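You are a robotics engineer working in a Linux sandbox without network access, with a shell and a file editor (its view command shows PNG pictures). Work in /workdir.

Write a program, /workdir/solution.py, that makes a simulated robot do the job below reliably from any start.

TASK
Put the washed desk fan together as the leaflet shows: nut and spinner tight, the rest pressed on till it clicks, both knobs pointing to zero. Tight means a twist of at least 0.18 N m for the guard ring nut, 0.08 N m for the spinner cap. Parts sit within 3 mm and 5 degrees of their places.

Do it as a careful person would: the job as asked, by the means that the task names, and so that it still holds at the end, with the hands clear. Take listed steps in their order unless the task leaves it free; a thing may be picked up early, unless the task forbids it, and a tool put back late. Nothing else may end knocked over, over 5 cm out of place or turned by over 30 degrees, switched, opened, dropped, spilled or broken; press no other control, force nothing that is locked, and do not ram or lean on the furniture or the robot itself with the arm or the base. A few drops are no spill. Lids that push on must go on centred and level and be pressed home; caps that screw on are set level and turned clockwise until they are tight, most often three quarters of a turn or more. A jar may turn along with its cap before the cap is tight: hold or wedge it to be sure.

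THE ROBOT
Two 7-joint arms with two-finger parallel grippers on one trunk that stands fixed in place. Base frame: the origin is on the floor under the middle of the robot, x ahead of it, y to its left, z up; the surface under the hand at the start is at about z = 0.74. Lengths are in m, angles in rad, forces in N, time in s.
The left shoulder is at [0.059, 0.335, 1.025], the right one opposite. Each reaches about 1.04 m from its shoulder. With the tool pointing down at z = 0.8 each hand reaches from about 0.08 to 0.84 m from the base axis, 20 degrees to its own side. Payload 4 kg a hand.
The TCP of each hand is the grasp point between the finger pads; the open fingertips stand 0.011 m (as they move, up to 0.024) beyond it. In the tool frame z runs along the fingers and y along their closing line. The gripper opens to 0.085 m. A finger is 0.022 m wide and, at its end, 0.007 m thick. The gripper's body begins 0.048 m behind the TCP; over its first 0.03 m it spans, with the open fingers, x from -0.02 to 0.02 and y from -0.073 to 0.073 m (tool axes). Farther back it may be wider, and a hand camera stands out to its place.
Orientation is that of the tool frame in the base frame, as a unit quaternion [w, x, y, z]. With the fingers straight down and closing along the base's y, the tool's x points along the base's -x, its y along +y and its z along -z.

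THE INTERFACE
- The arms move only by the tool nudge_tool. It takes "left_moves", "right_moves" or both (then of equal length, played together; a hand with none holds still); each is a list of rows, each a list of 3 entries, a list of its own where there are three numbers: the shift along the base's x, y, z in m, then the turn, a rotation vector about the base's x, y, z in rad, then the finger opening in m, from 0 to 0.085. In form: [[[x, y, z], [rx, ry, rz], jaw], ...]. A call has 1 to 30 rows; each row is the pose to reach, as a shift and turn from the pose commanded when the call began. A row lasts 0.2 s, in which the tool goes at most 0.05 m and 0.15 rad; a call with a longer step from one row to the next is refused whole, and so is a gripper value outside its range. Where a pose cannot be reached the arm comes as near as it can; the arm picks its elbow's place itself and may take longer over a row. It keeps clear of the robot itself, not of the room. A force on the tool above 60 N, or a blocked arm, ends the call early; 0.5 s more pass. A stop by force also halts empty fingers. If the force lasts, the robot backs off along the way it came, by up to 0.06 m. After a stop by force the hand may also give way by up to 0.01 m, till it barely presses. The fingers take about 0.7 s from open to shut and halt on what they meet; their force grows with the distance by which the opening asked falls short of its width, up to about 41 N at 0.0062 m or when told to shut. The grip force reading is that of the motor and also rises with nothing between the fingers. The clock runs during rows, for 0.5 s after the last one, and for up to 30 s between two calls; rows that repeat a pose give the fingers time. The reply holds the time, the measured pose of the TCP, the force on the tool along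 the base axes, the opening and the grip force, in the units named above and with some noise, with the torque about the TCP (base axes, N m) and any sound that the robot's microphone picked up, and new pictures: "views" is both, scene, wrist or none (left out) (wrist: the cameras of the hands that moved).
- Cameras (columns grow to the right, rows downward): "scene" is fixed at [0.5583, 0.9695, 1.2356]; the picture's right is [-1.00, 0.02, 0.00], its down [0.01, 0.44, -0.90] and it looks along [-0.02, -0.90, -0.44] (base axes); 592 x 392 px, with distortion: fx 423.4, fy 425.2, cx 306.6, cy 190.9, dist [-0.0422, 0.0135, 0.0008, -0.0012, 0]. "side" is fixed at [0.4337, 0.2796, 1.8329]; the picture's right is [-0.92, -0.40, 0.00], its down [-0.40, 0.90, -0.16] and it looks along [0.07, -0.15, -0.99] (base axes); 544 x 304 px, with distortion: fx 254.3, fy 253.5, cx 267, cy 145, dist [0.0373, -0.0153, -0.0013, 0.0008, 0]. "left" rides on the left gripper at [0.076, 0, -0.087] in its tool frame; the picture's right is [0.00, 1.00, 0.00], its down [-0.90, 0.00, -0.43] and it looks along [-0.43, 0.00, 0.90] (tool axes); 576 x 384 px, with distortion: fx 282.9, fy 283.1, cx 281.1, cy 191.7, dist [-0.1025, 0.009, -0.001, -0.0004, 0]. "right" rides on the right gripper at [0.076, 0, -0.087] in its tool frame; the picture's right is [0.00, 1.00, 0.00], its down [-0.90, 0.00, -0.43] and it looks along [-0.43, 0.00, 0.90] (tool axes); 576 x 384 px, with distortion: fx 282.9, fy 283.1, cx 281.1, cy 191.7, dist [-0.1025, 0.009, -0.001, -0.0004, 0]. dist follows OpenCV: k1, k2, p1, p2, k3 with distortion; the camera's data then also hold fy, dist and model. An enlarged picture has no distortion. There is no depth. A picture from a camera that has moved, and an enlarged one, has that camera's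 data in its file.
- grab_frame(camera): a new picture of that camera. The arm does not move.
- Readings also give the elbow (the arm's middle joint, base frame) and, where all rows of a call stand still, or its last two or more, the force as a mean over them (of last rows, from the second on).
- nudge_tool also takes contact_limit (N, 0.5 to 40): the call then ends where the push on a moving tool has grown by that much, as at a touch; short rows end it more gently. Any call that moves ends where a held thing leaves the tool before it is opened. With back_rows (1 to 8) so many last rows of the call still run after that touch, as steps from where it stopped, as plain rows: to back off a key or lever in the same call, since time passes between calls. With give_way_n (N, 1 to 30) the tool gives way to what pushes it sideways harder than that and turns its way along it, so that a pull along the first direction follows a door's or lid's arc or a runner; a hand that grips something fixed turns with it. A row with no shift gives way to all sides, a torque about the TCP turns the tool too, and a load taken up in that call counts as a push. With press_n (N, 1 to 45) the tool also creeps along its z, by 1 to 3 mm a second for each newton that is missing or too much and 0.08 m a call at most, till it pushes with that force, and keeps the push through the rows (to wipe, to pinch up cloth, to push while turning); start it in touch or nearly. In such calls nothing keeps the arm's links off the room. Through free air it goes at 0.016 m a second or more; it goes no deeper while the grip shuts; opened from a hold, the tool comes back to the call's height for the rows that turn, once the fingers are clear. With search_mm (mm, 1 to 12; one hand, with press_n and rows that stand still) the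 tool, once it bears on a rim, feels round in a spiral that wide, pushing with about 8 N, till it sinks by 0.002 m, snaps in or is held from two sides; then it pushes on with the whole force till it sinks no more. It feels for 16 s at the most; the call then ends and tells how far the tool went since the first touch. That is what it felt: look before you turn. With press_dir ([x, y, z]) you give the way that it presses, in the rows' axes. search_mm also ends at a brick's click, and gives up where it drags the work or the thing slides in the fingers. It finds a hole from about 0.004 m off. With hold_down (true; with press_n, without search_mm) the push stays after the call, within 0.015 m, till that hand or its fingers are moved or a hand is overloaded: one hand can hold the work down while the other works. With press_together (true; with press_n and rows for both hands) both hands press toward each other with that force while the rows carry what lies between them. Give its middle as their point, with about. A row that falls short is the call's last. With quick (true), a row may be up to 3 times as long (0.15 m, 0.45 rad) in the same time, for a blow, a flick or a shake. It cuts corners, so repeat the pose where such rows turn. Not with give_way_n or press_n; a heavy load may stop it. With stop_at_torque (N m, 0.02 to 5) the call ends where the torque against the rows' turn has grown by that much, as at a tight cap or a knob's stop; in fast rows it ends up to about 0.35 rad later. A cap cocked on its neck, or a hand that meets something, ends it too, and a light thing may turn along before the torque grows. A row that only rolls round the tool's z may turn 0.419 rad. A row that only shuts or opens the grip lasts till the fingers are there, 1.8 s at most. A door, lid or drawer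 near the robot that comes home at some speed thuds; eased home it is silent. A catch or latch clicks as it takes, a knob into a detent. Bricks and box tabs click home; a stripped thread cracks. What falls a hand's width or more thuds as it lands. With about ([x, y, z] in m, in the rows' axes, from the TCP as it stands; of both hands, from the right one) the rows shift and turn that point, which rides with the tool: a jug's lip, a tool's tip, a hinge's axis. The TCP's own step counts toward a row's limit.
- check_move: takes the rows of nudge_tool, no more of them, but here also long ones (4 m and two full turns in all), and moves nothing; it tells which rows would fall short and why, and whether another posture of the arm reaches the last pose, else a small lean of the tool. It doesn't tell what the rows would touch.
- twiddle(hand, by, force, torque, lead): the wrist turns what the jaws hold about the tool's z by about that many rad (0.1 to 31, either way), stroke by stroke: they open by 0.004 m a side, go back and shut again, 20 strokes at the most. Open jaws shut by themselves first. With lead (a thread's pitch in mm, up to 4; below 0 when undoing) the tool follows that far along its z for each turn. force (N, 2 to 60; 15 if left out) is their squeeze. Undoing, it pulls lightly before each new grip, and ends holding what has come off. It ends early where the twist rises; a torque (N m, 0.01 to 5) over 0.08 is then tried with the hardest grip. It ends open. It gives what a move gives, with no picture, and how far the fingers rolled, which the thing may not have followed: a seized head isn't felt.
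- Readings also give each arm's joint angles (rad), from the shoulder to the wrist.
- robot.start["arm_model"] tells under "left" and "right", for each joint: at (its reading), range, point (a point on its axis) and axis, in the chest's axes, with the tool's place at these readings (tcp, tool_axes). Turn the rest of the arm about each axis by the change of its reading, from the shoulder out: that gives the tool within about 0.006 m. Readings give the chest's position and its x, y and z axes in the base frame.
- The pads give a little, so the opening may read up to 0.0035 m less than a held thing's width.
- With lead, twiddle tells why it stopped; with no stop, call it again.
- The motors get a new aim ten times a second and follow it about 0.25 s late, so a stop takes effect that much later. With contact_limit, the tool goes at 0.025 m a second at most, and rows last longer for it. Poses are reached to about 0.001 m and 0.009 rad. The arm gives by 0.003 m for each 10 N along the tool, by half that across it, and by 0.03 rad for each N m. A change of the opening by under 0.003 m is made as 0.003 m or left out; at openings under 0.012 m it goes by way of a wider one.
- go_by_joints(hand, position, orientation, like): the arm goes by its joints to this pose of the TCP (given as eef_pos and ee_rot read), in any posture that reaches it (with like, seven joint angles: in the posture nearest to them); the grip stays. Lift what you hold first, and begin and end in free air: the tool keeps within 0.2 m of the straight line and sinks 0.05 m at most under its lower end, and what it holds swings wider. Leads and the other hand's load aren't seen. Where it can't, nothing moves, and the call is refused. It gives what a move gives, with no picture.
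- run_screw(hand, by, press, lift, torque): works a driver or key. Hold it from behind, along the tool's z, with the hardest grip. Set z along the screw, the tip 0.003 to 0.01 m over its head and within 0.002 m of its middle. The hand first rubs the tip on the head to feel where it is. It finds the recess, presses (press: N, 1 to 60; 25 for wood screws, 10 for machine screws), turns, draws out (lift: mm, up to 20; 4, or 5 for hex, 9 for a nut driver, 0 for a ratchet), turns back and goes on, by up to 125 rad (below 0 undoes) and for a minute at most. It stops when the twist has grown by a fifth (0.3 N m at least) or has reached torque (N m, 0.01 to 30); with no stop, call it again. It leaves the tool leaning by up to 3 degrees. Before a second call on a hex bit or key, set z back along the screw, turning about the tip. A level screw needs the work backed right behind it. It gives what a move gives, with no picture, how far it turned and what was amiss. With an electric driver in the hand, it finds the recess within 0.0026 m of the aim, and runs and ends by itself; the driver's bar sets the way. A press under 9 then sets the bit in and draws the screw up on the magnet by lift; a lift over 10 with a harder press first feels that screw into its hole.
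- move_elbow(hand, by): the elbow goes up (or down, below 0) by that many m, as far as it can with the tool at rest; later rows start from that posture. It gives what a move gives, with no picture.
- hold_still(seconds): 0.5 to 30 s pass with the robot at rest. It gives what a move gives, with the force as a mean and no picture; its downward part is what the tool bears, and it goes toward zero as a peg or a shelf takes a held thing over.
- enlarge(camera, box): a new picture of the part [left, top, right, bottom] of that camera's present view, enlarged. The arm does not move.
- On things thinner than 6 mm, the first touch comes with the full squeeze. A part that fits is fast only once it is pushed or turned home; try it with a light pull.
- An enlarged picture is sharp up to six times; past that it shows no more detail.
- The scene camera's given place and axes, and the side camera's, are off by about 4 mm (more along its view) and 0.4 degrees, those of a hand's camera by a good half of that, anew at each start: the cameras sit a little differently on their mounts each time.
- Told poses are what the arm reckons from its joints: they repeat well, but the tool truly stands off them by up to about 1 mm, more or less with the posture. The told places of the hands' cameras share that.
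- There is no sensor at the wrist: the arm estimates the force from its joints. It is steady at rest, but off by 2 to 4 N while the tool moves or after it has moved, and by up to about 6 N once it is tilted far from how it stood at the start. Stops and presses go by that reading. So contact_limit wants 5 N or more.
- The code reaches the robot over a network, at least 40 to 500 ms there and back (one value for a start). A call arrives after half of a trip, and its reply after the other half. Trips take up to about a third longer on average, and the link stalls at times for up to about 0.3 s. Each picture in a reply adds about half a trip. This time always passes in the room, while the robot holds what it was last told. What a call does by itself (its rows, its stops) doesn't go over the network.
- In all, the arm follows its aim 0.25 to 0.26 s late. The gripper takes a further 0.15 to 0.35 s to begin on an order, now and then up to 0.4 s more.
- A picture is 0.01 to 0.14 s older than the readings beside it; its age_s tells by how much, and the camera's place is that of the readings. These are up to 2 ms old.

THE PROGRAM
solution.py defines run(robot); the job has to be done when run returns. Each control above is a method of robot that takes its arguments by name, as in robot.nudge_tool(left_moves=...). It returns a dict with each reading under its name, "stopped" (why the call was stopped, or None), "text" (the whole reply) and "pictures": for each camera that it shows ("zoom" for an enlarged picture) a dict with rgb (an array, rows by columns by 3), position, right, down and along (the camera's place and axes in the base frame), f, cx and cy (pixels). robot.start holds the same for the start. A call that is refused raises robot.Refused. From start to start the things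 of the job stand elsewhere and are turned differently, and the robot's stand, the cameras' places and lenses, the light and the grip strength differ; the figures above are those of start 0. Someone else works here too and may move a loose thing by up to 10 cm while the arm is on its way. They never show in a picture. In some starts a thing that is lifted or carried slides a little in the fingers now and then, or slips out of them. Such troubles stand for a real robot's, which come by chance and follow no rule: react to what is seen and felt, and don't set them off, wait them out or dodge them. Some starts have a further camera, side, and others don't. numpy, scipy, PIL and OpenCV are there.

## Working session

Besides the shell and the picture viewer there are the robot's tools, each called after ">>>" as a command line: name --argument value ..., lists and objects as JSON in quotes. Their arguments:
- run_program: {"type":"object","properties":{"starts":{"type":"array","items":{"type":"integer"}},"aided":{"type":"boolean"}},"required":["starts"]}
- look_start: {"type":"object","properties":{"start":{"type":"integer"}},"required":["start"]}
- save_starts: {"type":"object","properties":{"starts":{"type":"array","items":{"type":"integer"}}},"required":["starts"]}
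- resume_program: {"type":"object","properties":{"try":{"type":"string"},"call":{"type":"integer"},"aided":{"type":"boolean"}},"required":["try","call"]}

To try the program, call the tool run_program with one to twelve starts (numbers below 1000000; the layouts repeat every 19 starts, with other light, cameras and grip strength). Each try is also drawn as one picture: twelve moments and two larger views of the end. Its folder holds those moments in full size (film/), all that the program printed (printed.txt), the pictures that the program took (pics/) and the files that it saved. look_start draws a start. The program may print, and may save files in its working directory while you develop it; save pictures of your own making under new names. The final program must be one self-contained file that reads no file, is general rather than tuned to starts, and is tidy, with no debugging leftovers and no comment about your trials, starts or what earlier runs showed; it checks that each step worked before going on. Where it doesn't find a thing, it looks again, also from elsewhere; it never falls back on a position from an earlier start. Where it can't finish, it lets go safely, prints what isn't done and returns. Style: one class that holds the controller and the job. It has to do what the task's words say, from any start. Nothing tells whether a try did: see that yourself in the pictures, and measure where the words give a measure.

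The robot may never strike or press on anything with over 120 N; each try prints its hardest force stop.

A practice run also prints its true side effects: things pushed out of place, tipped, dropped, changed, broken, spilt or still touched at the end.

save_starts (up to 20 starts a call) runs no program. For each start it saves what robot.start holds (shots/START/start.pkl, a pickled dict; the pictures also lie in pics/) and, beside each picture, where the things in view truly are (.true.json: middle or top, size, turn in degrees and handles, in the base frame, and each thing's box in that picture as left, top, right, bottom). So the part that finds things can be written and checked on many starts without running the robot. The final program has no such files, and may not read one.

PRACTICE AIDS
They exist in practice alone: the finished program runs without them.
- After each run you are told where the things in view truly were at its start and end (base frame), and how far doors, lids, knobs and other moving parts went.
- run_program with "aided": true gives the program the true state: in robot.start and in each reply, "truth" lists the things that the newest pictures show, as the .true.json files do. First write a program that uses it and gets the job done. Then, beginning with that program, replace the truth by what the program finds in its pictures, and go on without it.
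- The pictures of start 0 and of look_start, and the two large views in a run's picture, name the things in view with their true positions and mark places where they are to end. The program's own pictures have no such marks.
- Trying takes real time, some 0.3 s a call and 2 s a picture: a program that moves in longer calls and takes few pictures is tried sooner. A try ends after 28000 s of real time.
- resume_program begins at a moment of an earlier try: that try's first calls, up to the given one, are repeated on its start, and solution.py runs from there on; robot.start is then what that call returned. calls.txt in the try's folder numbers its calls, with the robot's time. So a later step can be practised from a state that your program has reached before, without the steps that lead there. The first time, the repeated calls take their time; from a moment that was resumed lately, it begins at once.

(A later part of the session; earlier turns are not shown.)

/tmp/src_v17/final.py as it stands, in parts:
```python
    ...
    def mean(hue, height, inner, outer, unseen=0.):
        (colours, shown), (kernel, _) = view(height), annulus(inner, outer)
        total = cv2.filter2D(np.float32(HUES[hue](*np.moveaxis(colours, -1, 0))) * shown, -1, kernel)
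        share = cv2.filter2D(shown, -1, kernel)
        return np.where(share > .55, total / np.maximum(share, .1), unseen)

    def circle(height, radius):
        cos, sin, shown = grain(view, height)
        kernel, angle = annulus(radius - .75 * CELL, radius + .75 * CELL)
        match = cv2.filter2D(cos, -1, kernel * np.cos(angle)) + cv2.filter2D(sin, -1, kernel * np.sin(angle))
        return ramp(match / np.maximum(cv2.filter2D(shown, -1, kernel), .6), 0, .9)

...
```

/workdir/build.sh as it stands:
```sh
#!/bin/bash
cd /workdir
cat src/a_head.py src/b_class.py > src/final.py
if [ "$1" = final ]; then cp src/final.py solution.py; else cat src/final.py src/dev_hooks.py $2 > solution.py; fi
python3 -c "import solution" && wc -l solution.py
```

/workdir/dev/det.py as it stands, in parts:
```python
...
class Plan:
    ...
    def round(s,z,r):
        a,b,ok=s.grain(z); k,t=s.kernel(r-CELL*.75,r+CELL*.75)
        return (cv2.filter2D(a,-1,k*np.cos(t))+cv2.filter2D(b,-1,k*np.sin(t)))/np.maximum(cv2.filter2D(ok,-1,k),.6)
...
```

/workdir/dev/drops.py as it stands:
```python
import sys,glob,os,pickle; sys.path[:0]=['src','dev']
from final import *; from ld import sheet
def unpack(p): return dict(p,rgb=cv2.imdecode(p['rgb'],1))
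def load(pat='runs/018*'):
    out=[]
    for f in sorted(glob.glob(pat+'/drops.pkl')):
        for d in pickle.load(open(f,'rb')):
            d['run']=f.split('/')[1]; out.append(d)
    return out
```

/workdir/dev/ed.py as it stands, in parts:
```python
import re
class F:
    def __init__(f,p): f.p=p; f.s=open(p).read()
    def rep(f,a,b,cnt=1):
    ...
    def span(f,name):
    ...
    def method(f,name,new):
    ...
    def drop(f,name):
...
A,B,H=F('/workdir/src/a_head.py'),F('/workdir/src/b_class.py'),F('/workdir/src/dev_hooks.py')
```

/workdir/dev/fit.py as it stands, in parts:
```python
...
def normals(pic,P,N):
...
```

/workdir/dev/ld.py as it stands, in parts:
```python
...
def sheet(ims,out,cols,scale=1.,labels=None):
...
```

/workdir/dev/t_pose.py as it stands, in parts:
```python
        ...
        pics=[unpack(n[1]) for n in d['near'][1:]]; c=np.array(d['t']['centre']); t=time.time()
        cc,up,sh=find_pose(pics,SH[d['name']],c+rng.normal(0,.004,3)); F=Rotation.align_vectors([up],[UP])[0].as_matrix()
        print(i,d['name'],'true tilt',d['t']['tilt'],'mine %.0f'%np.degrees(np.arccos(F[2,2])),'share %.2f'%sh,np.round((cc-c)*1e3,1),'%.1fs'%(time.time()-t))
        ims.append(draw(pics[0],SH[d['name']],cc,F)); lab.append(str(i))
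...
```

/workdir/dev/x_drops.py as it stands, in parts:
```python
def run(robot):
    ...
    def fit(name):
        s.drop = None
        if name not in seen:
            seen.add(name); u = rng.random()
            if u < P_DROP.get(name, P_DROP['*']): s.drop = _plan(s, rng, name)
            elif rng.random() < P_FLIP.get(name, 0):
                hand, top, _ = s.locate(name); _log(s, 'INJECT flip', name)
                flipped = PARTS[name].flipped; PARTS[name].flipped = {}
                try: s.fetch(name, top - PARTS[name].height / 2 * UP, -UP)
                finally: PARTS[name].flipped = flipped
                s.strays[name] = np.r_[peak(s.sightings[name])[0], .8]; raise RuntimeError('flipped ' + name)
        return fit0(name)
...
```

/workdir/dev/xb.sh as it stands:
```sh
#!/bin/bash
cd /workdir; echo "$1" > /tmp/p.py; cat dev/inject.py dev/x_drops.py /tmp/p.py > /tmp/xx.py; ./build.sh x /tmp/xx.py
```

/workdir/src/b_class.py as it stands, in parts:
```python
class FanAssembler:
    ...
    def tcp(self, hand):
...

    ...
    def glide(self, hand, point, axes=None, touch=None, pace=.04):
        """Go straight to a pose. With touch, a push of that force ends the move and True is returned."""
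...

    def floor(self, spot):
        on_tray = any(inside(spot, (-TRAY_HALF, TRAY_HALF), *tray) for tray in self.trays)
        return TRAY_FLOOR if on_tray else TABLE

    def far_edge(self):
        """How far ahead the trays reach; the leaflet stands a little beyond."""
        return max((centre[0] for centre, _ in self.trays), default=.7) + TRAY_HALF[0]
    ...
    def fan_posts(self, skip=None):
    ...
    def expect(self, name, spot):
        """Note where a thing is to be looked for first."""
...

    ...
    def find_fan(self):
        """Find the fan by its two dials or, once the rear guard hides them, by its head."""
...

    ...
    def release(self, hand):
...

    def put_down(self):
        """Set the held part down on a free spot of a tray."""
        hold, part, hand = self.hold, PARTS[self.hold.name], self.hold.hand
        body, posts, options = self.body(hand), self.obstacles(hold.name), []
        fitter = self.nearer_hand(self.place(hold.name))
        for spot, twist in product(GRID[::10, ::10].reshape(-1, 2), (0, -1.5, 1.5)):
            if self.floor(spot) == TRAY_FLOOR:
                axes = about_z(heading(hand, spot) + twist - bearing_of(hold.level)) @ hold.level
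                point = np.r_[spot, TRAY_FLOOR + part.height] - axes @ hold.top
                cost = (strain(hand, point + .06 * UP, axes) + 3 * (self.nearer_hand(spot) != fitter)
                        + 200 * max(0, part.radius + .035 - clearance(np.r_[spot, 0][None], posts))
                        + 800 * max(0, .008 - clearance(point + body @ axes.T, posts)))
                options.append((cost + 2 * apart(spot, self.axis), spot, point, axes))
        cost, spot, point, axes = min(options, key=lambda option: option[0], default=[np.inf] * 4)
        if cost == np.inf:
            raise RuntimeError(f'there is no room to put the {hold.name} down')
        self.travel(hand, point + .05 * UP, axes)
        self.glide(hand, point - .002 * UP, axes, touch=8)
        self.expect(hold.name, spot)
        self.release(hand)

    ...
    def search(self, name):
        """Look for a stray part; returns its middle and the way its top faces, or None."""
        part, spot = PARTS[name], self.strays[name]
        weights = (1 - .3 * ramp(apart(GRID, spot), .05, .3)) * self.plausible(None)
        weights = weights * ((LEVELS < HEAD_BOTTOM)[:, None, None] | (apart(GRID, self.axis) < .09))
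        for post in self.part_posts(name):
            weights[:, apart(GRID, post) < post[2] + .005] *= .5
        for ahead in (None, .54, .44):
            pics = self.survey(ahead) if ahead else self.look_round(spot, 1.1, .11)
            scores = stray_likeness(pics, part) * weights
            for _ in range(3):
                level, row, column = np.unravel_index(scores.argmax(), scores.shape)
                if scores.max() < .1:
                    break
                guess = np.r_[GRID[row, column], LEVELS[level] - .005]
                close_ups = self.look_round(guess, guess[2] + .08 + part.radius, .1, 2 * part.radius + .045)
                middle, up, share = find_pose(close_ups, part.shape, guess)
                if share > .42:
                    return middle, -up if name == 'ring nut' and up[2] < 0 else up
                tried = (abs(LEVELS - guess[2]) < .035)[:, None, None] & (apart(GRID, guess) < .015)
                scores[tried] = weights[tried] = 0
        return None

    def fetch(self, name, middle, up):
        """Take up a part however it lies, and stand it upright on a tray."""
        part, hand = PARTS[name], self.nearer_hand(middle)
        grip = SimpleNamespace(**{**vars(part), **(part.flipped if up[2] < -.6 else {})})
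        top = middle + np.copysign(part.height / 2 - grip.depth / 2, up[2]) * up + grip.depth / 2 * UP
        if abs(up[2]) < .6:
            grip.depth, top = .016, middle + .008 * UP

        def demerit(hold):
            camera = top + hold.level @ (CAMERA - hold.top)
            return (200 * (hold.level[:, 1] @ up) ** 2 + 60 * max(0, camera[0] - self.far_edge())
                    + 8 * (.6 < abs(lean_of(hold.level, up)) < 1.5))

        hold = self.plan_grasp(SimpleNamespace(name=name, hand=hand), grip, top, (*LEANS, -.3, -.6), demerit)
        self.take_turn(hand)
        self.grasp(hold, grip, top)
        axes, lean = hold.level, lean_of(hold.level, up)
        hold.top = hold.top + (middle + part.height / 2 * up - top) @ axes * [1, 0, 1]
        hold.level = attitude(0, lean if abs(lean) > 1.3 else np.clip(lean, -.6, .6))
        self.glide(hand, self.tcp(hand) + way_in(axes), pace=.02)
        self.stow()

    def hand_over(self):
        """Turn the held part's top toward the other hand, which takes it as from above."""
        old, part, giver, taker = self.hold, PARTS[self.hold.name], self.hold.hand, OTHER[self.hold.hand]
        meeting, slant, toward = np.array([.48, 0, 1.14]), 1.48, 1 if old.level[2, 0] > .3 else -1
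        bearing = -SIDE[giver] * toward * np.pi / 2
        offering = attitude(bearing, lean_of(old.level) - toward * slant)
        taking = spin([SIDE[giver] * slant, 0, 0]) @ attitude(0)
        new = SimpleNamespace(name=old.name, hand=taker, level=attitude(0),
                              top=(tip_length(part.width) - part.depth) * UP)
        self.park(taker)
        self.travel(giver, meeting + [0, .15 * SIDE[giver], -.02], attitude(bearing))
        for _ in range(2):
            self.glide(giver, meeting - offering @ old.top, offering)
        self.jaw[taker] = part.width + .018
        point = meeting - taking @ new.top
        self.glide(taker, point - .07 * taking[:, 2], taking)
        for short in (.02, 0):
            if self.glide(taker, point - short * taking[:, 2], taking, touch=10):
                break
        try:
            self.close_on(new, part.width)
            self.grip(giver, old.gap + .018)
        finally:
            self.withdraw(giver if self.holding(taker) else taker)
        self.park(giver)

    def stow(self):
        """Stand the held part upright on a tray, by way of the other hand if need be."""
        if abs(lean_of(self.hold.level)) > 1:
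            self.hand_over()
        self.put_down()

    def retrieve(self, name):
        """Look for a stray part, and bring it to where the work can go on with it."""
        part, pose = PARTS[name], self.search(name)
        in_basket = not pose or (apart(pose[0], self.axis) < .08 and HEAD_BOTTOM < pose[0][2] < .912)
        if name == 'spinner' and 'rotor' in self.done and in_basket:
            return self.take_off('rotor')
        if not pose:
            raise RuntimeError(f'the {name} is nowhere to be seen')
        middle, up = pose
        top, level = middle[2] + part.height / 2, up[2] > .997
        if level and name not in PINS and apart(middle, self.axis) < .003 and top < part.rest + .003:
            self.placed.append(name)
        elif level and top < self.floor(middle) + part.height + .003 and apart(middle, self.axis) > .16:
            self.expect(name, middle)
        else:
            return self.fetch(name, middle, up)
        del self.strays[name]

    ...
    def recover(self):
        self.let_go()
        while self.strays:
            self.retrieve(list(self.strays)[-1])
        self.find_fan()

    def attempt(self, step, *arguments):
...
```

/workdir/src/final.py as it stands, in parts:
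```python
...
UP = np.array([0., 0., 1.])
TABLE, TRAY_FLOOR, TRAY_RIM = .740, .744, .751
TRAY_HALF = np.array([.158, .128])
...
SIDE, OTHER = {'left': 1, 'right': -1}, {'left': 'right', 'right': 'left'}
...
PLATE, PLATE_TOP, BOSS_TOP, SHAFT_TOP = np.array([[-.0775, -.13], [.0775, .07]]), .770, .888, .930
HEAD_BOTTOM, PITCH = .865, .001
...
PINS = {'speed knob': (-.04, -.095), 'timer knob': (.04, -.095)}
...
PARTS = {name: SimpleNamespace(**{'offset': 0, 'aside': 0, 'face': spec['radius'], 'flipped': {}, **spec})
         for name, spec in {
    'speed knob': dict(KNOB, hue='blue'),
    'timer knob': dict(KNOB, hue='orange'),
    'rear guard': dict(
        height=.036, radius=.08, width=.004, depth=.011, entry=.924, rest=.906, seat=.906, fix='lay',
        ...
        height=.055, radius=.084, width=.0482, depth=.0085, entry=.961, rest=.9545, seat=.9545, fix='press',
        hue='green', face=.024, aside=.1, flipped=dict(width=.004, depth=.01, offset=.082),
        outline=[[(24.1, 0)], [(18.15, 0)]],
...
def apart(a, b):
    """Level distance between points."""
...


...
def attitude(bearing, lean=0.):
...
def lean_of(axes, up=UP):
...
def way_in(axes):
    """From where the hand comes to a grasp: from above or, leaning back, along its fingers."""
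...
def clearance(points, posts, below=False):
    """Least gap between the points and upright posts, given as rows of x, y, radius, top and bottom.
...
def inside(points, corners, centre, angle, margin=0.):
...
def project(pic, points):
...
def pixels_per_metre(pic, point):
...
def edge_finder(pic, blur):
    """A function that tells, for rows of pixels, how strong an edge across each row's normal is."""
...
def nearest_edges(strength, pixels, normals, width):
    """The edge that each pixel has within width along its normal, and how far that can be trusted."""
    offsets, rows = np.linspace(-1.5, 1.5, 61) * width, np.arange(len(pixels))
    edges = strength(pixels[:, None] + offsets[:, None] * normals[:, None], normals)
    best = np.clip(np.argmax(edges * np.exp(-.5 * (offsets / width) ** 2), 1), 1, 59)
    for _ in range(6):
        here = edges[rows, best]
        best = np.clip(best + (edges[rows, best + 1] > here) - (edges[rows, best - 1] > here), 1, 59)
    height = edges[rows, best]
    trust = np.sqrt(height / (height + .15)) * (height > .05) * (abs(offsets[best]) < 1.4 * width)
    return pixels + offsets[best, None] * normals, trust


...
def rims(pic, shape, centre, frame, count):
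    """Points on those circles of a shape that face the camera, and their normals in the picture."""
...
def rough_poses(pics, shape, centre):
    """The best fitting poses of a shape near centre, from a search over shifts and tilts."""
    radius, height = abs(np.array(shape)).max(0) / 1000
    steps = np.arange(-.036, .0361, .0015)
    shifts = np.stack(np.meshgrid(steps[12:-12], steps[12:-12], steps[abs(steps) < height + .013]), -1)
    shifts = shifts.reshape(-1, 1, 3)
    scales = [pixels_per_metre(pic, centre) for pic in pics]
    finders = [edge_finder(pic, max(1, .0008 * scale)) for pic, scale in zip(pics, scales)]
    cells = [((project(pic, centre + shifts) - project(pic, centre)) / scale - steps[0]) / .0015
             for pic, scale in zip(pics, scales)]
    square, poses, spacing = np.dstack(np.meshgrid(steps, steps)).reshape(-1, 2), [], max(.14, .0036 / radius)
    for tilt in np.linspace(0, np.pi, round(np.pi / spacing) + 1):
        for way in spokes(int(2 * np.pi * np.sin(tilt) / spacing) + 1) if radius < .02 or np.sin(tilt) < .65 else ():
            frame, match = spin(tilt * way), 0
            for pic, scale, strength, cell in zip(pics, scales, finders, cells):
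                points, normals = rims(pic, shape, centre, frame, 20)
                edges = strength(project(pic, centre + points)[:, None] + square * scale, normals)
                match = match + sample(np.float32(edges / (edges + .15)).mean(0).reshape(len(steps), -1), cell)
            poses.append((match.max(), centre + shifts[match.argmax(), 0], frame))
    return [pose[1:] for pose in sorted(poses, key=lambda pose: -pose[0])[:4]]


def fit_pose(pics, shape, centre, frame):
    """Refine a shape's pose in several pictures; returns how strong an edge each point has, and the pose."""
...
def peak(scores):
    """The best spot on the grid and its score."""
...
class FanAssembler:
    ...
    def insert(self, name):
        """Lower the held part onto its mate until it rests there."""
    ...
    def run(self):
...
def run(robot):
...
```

```bash
cd /workdir && cat > dev/showp.py <<'EOF'
"""showp.py RUN i j ... : draw recorded poses"""
import sys,os,pickle; sys.path[:0]=['src','dev']
from final import *; from ld import sheet
from drops import unpack
def rec(run): return pickle.load(open('/workdir/runs/%s/rec.pkl'%run,'rb'))
def draw(pic,shape,c,up):
    im=pic['rgb'].copy(); F=Rotation.align_vectors([up],[UP])[0].as_matrix()
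    for p in project(pic,c+rims(pic,shape,c,F,30)[0]): cv2.circle(im,(int(round(p[0])),int(round(p[1]))),2,(255,0,0),-1)
    return im[:,96:480].copy()
if __name__=='__main__':
    ims=[];lab=[]
    for a in sys.argv[1:]:
        if '_' in a: R=rec(a); run=a; continue
        r=R[int(a)]
        for p in r['pics']:
            ims.append(draw(unpack(p),PARTS[r['nm']].shape,*r['r'][:2]) if r['who']=='pose' else unpack(p)['rgb']); lab.append('%s %s'%(run[4:],a))
    sheet(ims,'/tmp/m.png',int(os.environ.get('C',6)),float(os.environ.get('S',.55)),lab)
EOF
python3 dev/showp.py 022_start5 106 79 022_start8 63 73 64 022_start7 26 022_start2 59 022_start1 88
```

```text
(no output)
```

View /tmp/m.png

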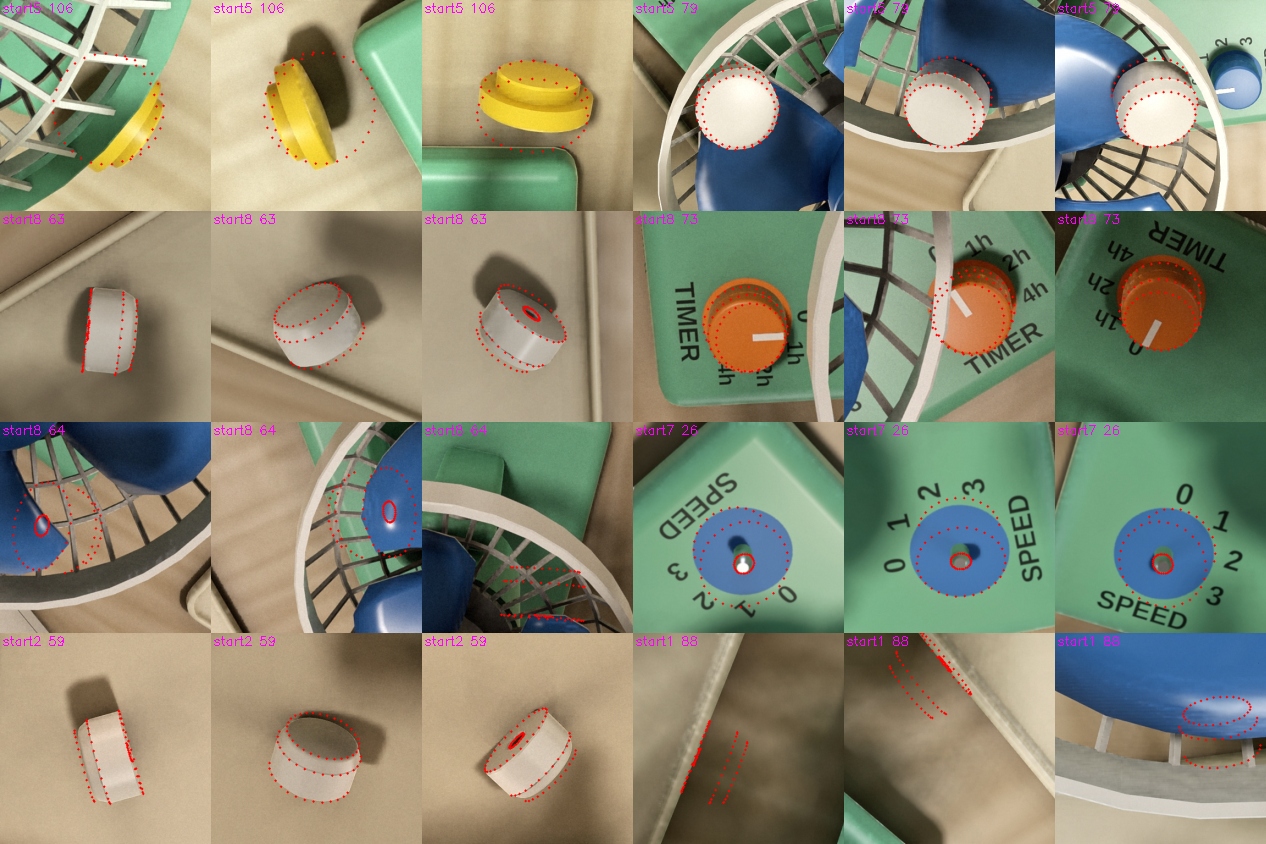

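```bash
cd /workdir && cat > dev/poses.py <<'EOF'
import sys,os,glob,pickle; sys.path[:0]=['src','dev']
from final import *; from drops import unpack,load
def cases():
    out=[]
    for f in sorted(glob.glob('runs/02[1-9]*/rec.pkl')+glob.glob('runs/03*/rec.pkl')):
        R=pickle.load(open(f,'rb')); st=None
        for i,r in enumerate(R):
            if r['who']=='stray': st=r
            if r['who']=='pose': out.append(dict(r,id='%s:%d'%(f.split('/')[1].replace('_start','.'),i),st=st))
    return out
EOF
cat > /tmp/t.py <<'EOF'
import sys; sys.path.insert(0,'dev')
from poses import *
for r in cases():
    c,up,sh=r['r']; t=r['t']; P=PARTS[r['nm']]; F=Rotation.align_vectors([up],[UP])[0].as_matrix()
    ok=np.linalg.norm(c-t['centre'])<.003 or t['centre'][2]>.9 and c[2]<.75 and sh>.7
    hs=[];ch=[];pk=[]
    for p in r['pics']:
        p=unpack(p); s=pixels_per_metre(p,c); pts,n=rims(p,P.shape,c,F,60); px=project(p,c+pts); f=edge_finder(p,1.5)
        off=np.linspace(-.003,.003,61); e=f(px[:,None]+(off*s)[:,None]*n[:,None],n)
        near=abs(off)<.0004+.8/s
        a=e[:,near].max(1); b=np.median(e,1)
        hs.append((a>.05).mean()); pk.append(np.mean((a-b)/(a+b+.03))); ch.append(np.mean((a>=e.max(1)*.7)&(a>.03)))
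    print('T' if ok else 'f',r['id'],r['nm'][:7],'sh %.2f'%sh,'hit %.2f %.2f'%(np.mean(hs),min(hs)),'pk %.2f %.2f'%(np.mean(pk),min(pk)),'dom %.2f %.2f'%(np.mean(ch),min(ch)))
EOF
python3 /tmp/t.py > /tmp/o.txt; grep ^T /tmp/o.txt | sort -k1,1 | awk '{print}' | sort -t' ' -k5 | awk '{for(i=1;i<=NF;i++) if($i=="sh"&&$(i+1)<.74) print}'; grep ^f /tmp/o.txt | awk '{for(i=1;i<=NF;i++) if($i=="sh"&&$(i+1)>.365) print}' | grep -v '022.7:[34]'
```

```text
T 022.8:63 spinner sh 0.40 hit 0.78 0.71 pk 0.65 0.56 dom 0.67 0.52
T 022.8:69 spinner sh 0.40 hit 0.79 0.74 pk 0.65 0.52 dom 0.70 0.53
T 022.2:59 spinner sh 0.49 hit 0.90 0.85 pk 0.70 0.69 dom 0.72 0.65
T 022.5:79 spinner sh 0.51 hit 0.90 0.87 pk 0.70 0.67 dom 0.66 0.47
T 022.10:66 spinner sh 0.62 hit 0.92 0.88 pk 0.77 0.75 dom 0.76 0.73
T 022.1:91 spinner sh 0.67 hit 0.98 0.96 pk 0.79 0.77 dom 0.90 0.86
T 022.1:66 rotor sh 0.71 hit 0.86 0.86 pk 0.53 0.49 dom 0.77 0.74
T 022.5:81 spinner sh 0.72 hit 0.98 0.97 pk 0.83 0.80 dom 0.88 0.82
T 022.8:51 rotor sh 0.73 hit 0.90 0.89 pk 0.53 0.48 dom 0.81 0.78
T 022.0:52 ring nu sh 0.58 hit 0.94 0.94 pk 0.64 0.62 dom 0.68 0.64
T 022.5:60 ring nu sh 0.61 hit 0.95 0.94 pk 0.71 0.71 dom 0.83 0.81
T 022.1:47 rear gu sh 0.70 hit 1.00 0.99 pk 0.56 0.53 dom 0.96 0.92
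T 021.6:43 ring nu sh 0.72 hit 1.00 0.99 pk 0.72 0.64 dom 0.95 0.93
T 022.11:51 ring nu sh 0.73 hit 1.00 0.99 pk 0.76 0.73 dom 0.91 0.84
f 022.1:80 spinner sh 0.38 hit 0.56 0.31 pk 0.42 0.29 dom 0.37 0.21
f 022.1:88 spinner sh 0.42 hit 0.61 0.57 pk 0.46 0.29 dom 0.52 0.40
f 022.5:114 hub cov sh 0.37 hit 0.61 0.51 pk 0.48 0.41 dom 0.40 0.33
f 022.5:117 hub cov sh 0.42 hit 0.65 0.44 pk 0.48 0.38 dom 0.45 0.23
f 022.7:26 speed k sh 0.47 hit 0.71 0.69 pk 0.60 0.56 dom 0.55 0.54
f 022.7:28 speed k sh 0.49 hit 0.70 0.67 pk 0.60 0.56 dom 0.56 0.52
f 022.8:64 spinner sh 0.41 hit 0.70 0.63 pk 0.49 0.44 dom 0.50 0.49
f 022.8:67 spinner sh 0.52 hit 0.72 0.37 pk 0.53 0.36 dom 0.50 0.39
f 022.8:70 spinner sh 0.40 hit 0.71 0.55 pk 0.49 0.42 dom 0.48 0.39
f 022.8:73 spinner sh 0.63 hit 0.91 0.82 pk 0.60 0.56 dom 0.52 0.47
f 022.8:80 spinner sh 0.40 hit 0.72 0.45 pk 0.43 0.28 dom 0.51 0.23
f 022.8:82 spinner sh 0.37 hit 0.51 0.14 pk 0.51 0.23 dom 0.47 0.17
f 022.8:86 spinner sh 0.37 hit 0.56 0.33 pk 0.52 0.31 dom 0.50 0.27
f 022.8:87 spinner sh 0.39 hit 0.65 0.35 pk 0.42 0.29 dom 0.49 0.35
```

```bash
cd /workdir && cat > /tmp/e.py <<'EOF'
import sys; sys.path.insert(0,'dev')
from ed import *
A.rep("if radius < .02 or np.sin(tilt)","if radius < .03 or np.sin(tilt)")
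A.rep("flipped=dict(width=.004, depth=.01, offset=.082)","flipped=dict(width=.008, depth=.011, offset=.0805)")
A.method('find_pose','''
def edge_share(pic, shape, centre, frame):
    """The share of a shape's rims that lies on the strongest edges near by."""
    scale, (points, normals) = pixels_per_metre(pic, centre), rims(pic, shape, centre, frame, 60)
    offsets = np.linspace(-.003, .003, 61) * scale
    edges = edge_finder(pic, 1.5)(project(pic, centre + points)[:, None] + offsets[:, None] * normals[:, None], normals)
    return np.mean(edges[:, abs(offsets) < .0004 * scale + .8].max(1) > np.maximum(.7 * edges.max(1), .03))


def find_pose(pics, shape, centre):
    """The middle and the top's direction of a shape near centre, and the share of it that lies on edges."""
    fits = [fit_pose(pics, shape, middle, frame * [1, sign, sign])
            for middle, frame in rough_poses(pics, shape, centre) for sign in (1, -1)]
    par = .7 * max(fit[0].mean() for fit in fits)
    _, middle, frame = max(fits, key=lambda fit: np.sum(fit[0] - par))
    return middle, frame[:, 2], np.mean([edge_share(pic, shape, middle, frame) for pic in pics])
''')
B.method('floor','''
    def floor(self, spot):
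        if self.fan_known and inside(spot, PLATE, self.axis, self.yaw, -.01):
            return PLATE_TOP
        return TRAY_FLOOR if any(inside(spot, (-TRAY_HALF, TRAY_HALF), *tray) for tray in self.trays) else TABLE
''')
B.rep("""                if share > .42:
""","""                free = middle[2] > HEAD_BOTTOM or clearance(middle[None], self.fan_posts()) > 0
                if share > .6 and free and middle[2] > self.floor(middle) + .002:
""")
B.rep("""        axes, lean = hold.level, lean_of(hold.level, up)
        hold.top = hold.top + (middle + part.height / 2 * up - top) @ axes * [1, 0, 1]
        hold.level = attitude(0, lean if abs(lean) > 1.3 else np.clip(lean, -.6, .6))
        self.glide(hand, self.tcp(hand) + way_in(axes), pace=.02)
        self.stow()

    def hand_over(self):
        \"\"\"Turn the held part's top toward the other hand, which takes it as from above.\"\"\"
        old, part, giver, taker = self.hold, PARTS[self.hold.name], self.hold.hand, OTHER[self.hold.hand]
        meeting, slant, toward = np.array([.48, 0, 1.14]), 1.48, 1 if old.level[2, 0] > .3 else -1
        bearing = -SIDE[giver] * toward * np.pi / 2
        offering = attitude(bearing, lean_of(old.level) - toward * slant)
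""","""        self.glide(hand, self.tcp(hand) + way_in(hold.level), pace=.02)
        own_top = hold.top + (middle + part.height / 2 * up - top) @ hold.level * [1, 0, 1]
        lean = lean_of(hold.level, up)
        if abs(lean) > 1.3:
            self.hand_over(own_top, lean)
        else:
            hold.top, hold.level = own_top, attitude(0, np.clip(lean, -.6, .6))
        self.put_down()

    def hand_over(self, top, lean):
        \"\"\"Turn the held part's top toward the other hand, which takes it as from above.

        The top is given in the tool frame, with the lean at which the part would stand upright.
        \"\"\"
        old, part, giver, taker = self.hold, PARTS[self.hold.name], self.hold.hand, OTHER[self.hold.hand]
        meeting, slant, toward = np.array([.48, 0, 1.14]), 1.48, 1 if np.sin(lean) > .3 else -1
        bearing = -SIDE[giver] * toward * np.pi / 2
        offering = attitude(bearing, lean - toward * slant)
""")
B.rep("meeting - offering @ old.top","meeting - offering @ top")
B.drop('stow')
B.rep("self.stow()","self.put_down()")
B.rep("""        self.expect(hold.name, spot)
        self.release(hand)""","""        self.strays[hold.name] = np.r_[spot, TRAY_FLOOR]
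        self.release(hand)""")
B.rep("options.append((cost + 2 * apart(spot, self.axis), spot, point, axes))","options.append((cost + 10 * abs(apart(spot, self.axis) - .22), spot, point, axes))")
B.rep("""        top, level = middle[2] + part.height / 2, up[2] > .997
        if level and name not in PINS and apart(middle, self.axis) < .003 and top < part.rest + .003:
            self.placed.append(name)
        elif level and top < self.floor(middle) + part.height + .003 and apart(middle, self.axis) > .16:
""","""        top, distance = middle[2] + part.height / 2, apart(middle, self.axis)
        if up[2] > .997 and name not in PINS and distance < .003 and top < part.rest + .003:
            self.placed.append(name)
        elif up[2] > .99 and distance > .14 and top < min(self.floor(middle), TRAY_FLOOR) + part.height + .0025:
""")
B.rep("""        while self.strays:
            self.retrieve(list(self.strays)[-1])
        self.find_fan()
""","""        for _ in range(6):
            if not self.strays:
                return self.find_fan()
            self.retrieve(list(self.strays)[-1])
        raise RuntimeError('a part keeps lying wrong')
""")
X=F('/workdir/dev/x_drops.py'); X.rep("s.strays[name] = np.r_[peak(s.sightings[name])[0], .8]; ","")
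EOF
python3 /tmp/e.py; ./build.sh; cat > /tmp/t.py <<'EOF'
import sys,time; sys.path.insert(0,'dev')
from poses import *
for r in cases():
    if r['nm'] in('hub cover','ring nut'):
        t0=time.time(); c,up,sh=find_pose([unpack(p) for p in r['pics']],PARTS[r['nm']].shape,r['centre']); t=r['t']
        print(r['id'],r['nm'],np.round((c-t['centre'])*1e3),'tilt %.0f'%np.degrees(np.arccos(up[2])),t['tilt'],'sh %.2f %.1fs'%(sh,time.time()-t0))
EOF
python3 /tmp/t.py; python3 dev/t_pose.py | sed 's/true tilt//' | awk '{printf "%s | ", $0} NR%2==0{print ""}' | sed -E 's/ +/ /g; s/[0-9.]+s \|/|/g'
```

```text
1516 solution.py
021.6:43 ring nut [ 0. -0. -1.] tilt 0 180 sh 0.97 22.6s
022.0:52 ring nut [-0.  0. -1.] tilt 0 0 sh 0.68 22.5s
022.0:79 hub cover [ 0.  0. -1.] tilt 3 0 sh 0.87 15.9s
022.10:81 hub cover [0. 0. 1.] tilt 3 0 sh 0.84 14.5s
022.11:51 ring nut [-0. -1. -0.] tilt 12 167 sh 0.92 16.6s
022.2:81 hub cover [ 0. -0. -1.] tilt 179 180 sh 0.76 13.9s
022.5:60 ring nut [-0.  0. -1.] tilt 166 14 sh 0.84 16.3s
022.5:106 hub cover [ 1. -0.  1.] tilt 91 90 sh 0.64 14.5s
022.5:107 hub cover [-0. -3. 15.] tilt 91 90 sh 0.43 14.4s
022.5:109 hub cover [ 1. -0.  0.] tilt 91 90 sh 0.80 14.7s
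022.5:110 hub cover [-20.  54.  30.] tilt 107 90 sh 0.28 14.5s
022.5:112 hub cover [-5.  0. 24.] tilt 87 90 sh 0.38 14.7s
022.5:114 hub cover [ 1. -1.  0.] tilt 90 90 sh 0.66 14.8s
022.5:115 hub cover [ 0. -3. 20.] tilt 85 90 sh 0.44 14.5s
022.5:117 hub cover [ 2. -0.  1.] tilt 91 90 sh 0.77 14.4s
0 speed knob 0 mine 1 share 0.66 [ 0.1 -0. 0.1] | 1 timer knob 84 mine 83 share 0.80 [ 0.9 0.4 -0.1] | 
2 ring nut 27 mine 26 share 0.88 [ 0.9 -0.3 -0.3] | 3 speed knob 0 mine 1 share 0.89 [-0. -0.6 1.2] | 
4 timer knob 0 mine 1 share 0.91 [ 0.1 -0.3 0.2] | 5 rear guard 0 mine 0 share 0.88 [0. 0.3 0.1] | 
6 speed knob 0 mine 1 share 0.65 [-0.6 -0.3 -0.3] | 7 timer knob 0 mine 2 share 0.59 [-0. 0.3 -0.4] | 
8 ring nut 4 mine 177 share 0.84 [-0. 0.7 -0.5] | 9 rotor 180 mine 178 share 0.81 [ 0.4 0.3 -0.8] | 
10 speed knob 0 mine 1 share 0.64 [-0.3 0.6 0.3] | 11 timer knob 0 mine 1 share 0.64 [ 0.1 0.3 -0.3] | 
12 ring nut 0 mine 179 share 0.70 [-0.4 0.6 0.2] | 13 speed knob 0 mine 1 share 0.94 [-0.3 0.1 0.2] | 
14 timer knob 180 mine 177 share 0.68 [ 0.5 -0.7 0.4] | 15 ring nut 14 mine 166 share 0.83 [-0. -0.1 -0.1] | 
16 spinner 180 mine 179 share 0.93 [-0.3 0.1 -0.4] | 18 speed knob 180 mine 179 share 0.85 [-1.5 -0.1 0.8] | 
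19 timer knob 0 mine 3 share 0.83 [-0.8 0.4 0.7] | 20 ring nut 0 mine 179 share 0.68 [-1.1 0.6 -0.5] | 
21 spinner 0 mine 1 share 0.65 [-1.1 0.6 0.5] | 22 speed knob 89 mine 87 share 0.81 [0.3 1.1 0. ] | 
24 ring nut 0 mine 1 share 0.94 [ 0.3 0.9 -0.8] | 25 spinner 180 mine 180 share 0.93 [-0.1 0.7 0.1] | 
26 front guard 180 mine 180 share 1.00 [ 0.1 1.1 -0.7] | 27 speed knob 180 mine 178 share 0.96 [-1.2 -1.3 0.6] | 
28 timer knob 0 mine 1 share 0.85 [ 0. 0.1 -0.5] | 29 ring nut 0 mine 0 share 0.90 [-1.1 -1.3 -0.5] | 
30 spinner 0 mine 2 share 0.60 [-0.1 0.3 -1. ] | 31 hub cover 15 mine 18 share 0.93 [ 0.3 -0.4 -1.6] | 
```

```bash
cd /workdir && sed -i 's/if share > .6 and free/if share > .55 and free/' src/b_class.py && dev/xb.sh "SCREW=(); P_TURN=.3; P_DROP={'*':.5, 'spinner':.8}; P_FLIP={'hub cover':.4}"
```

```text
1569 solution.py
```

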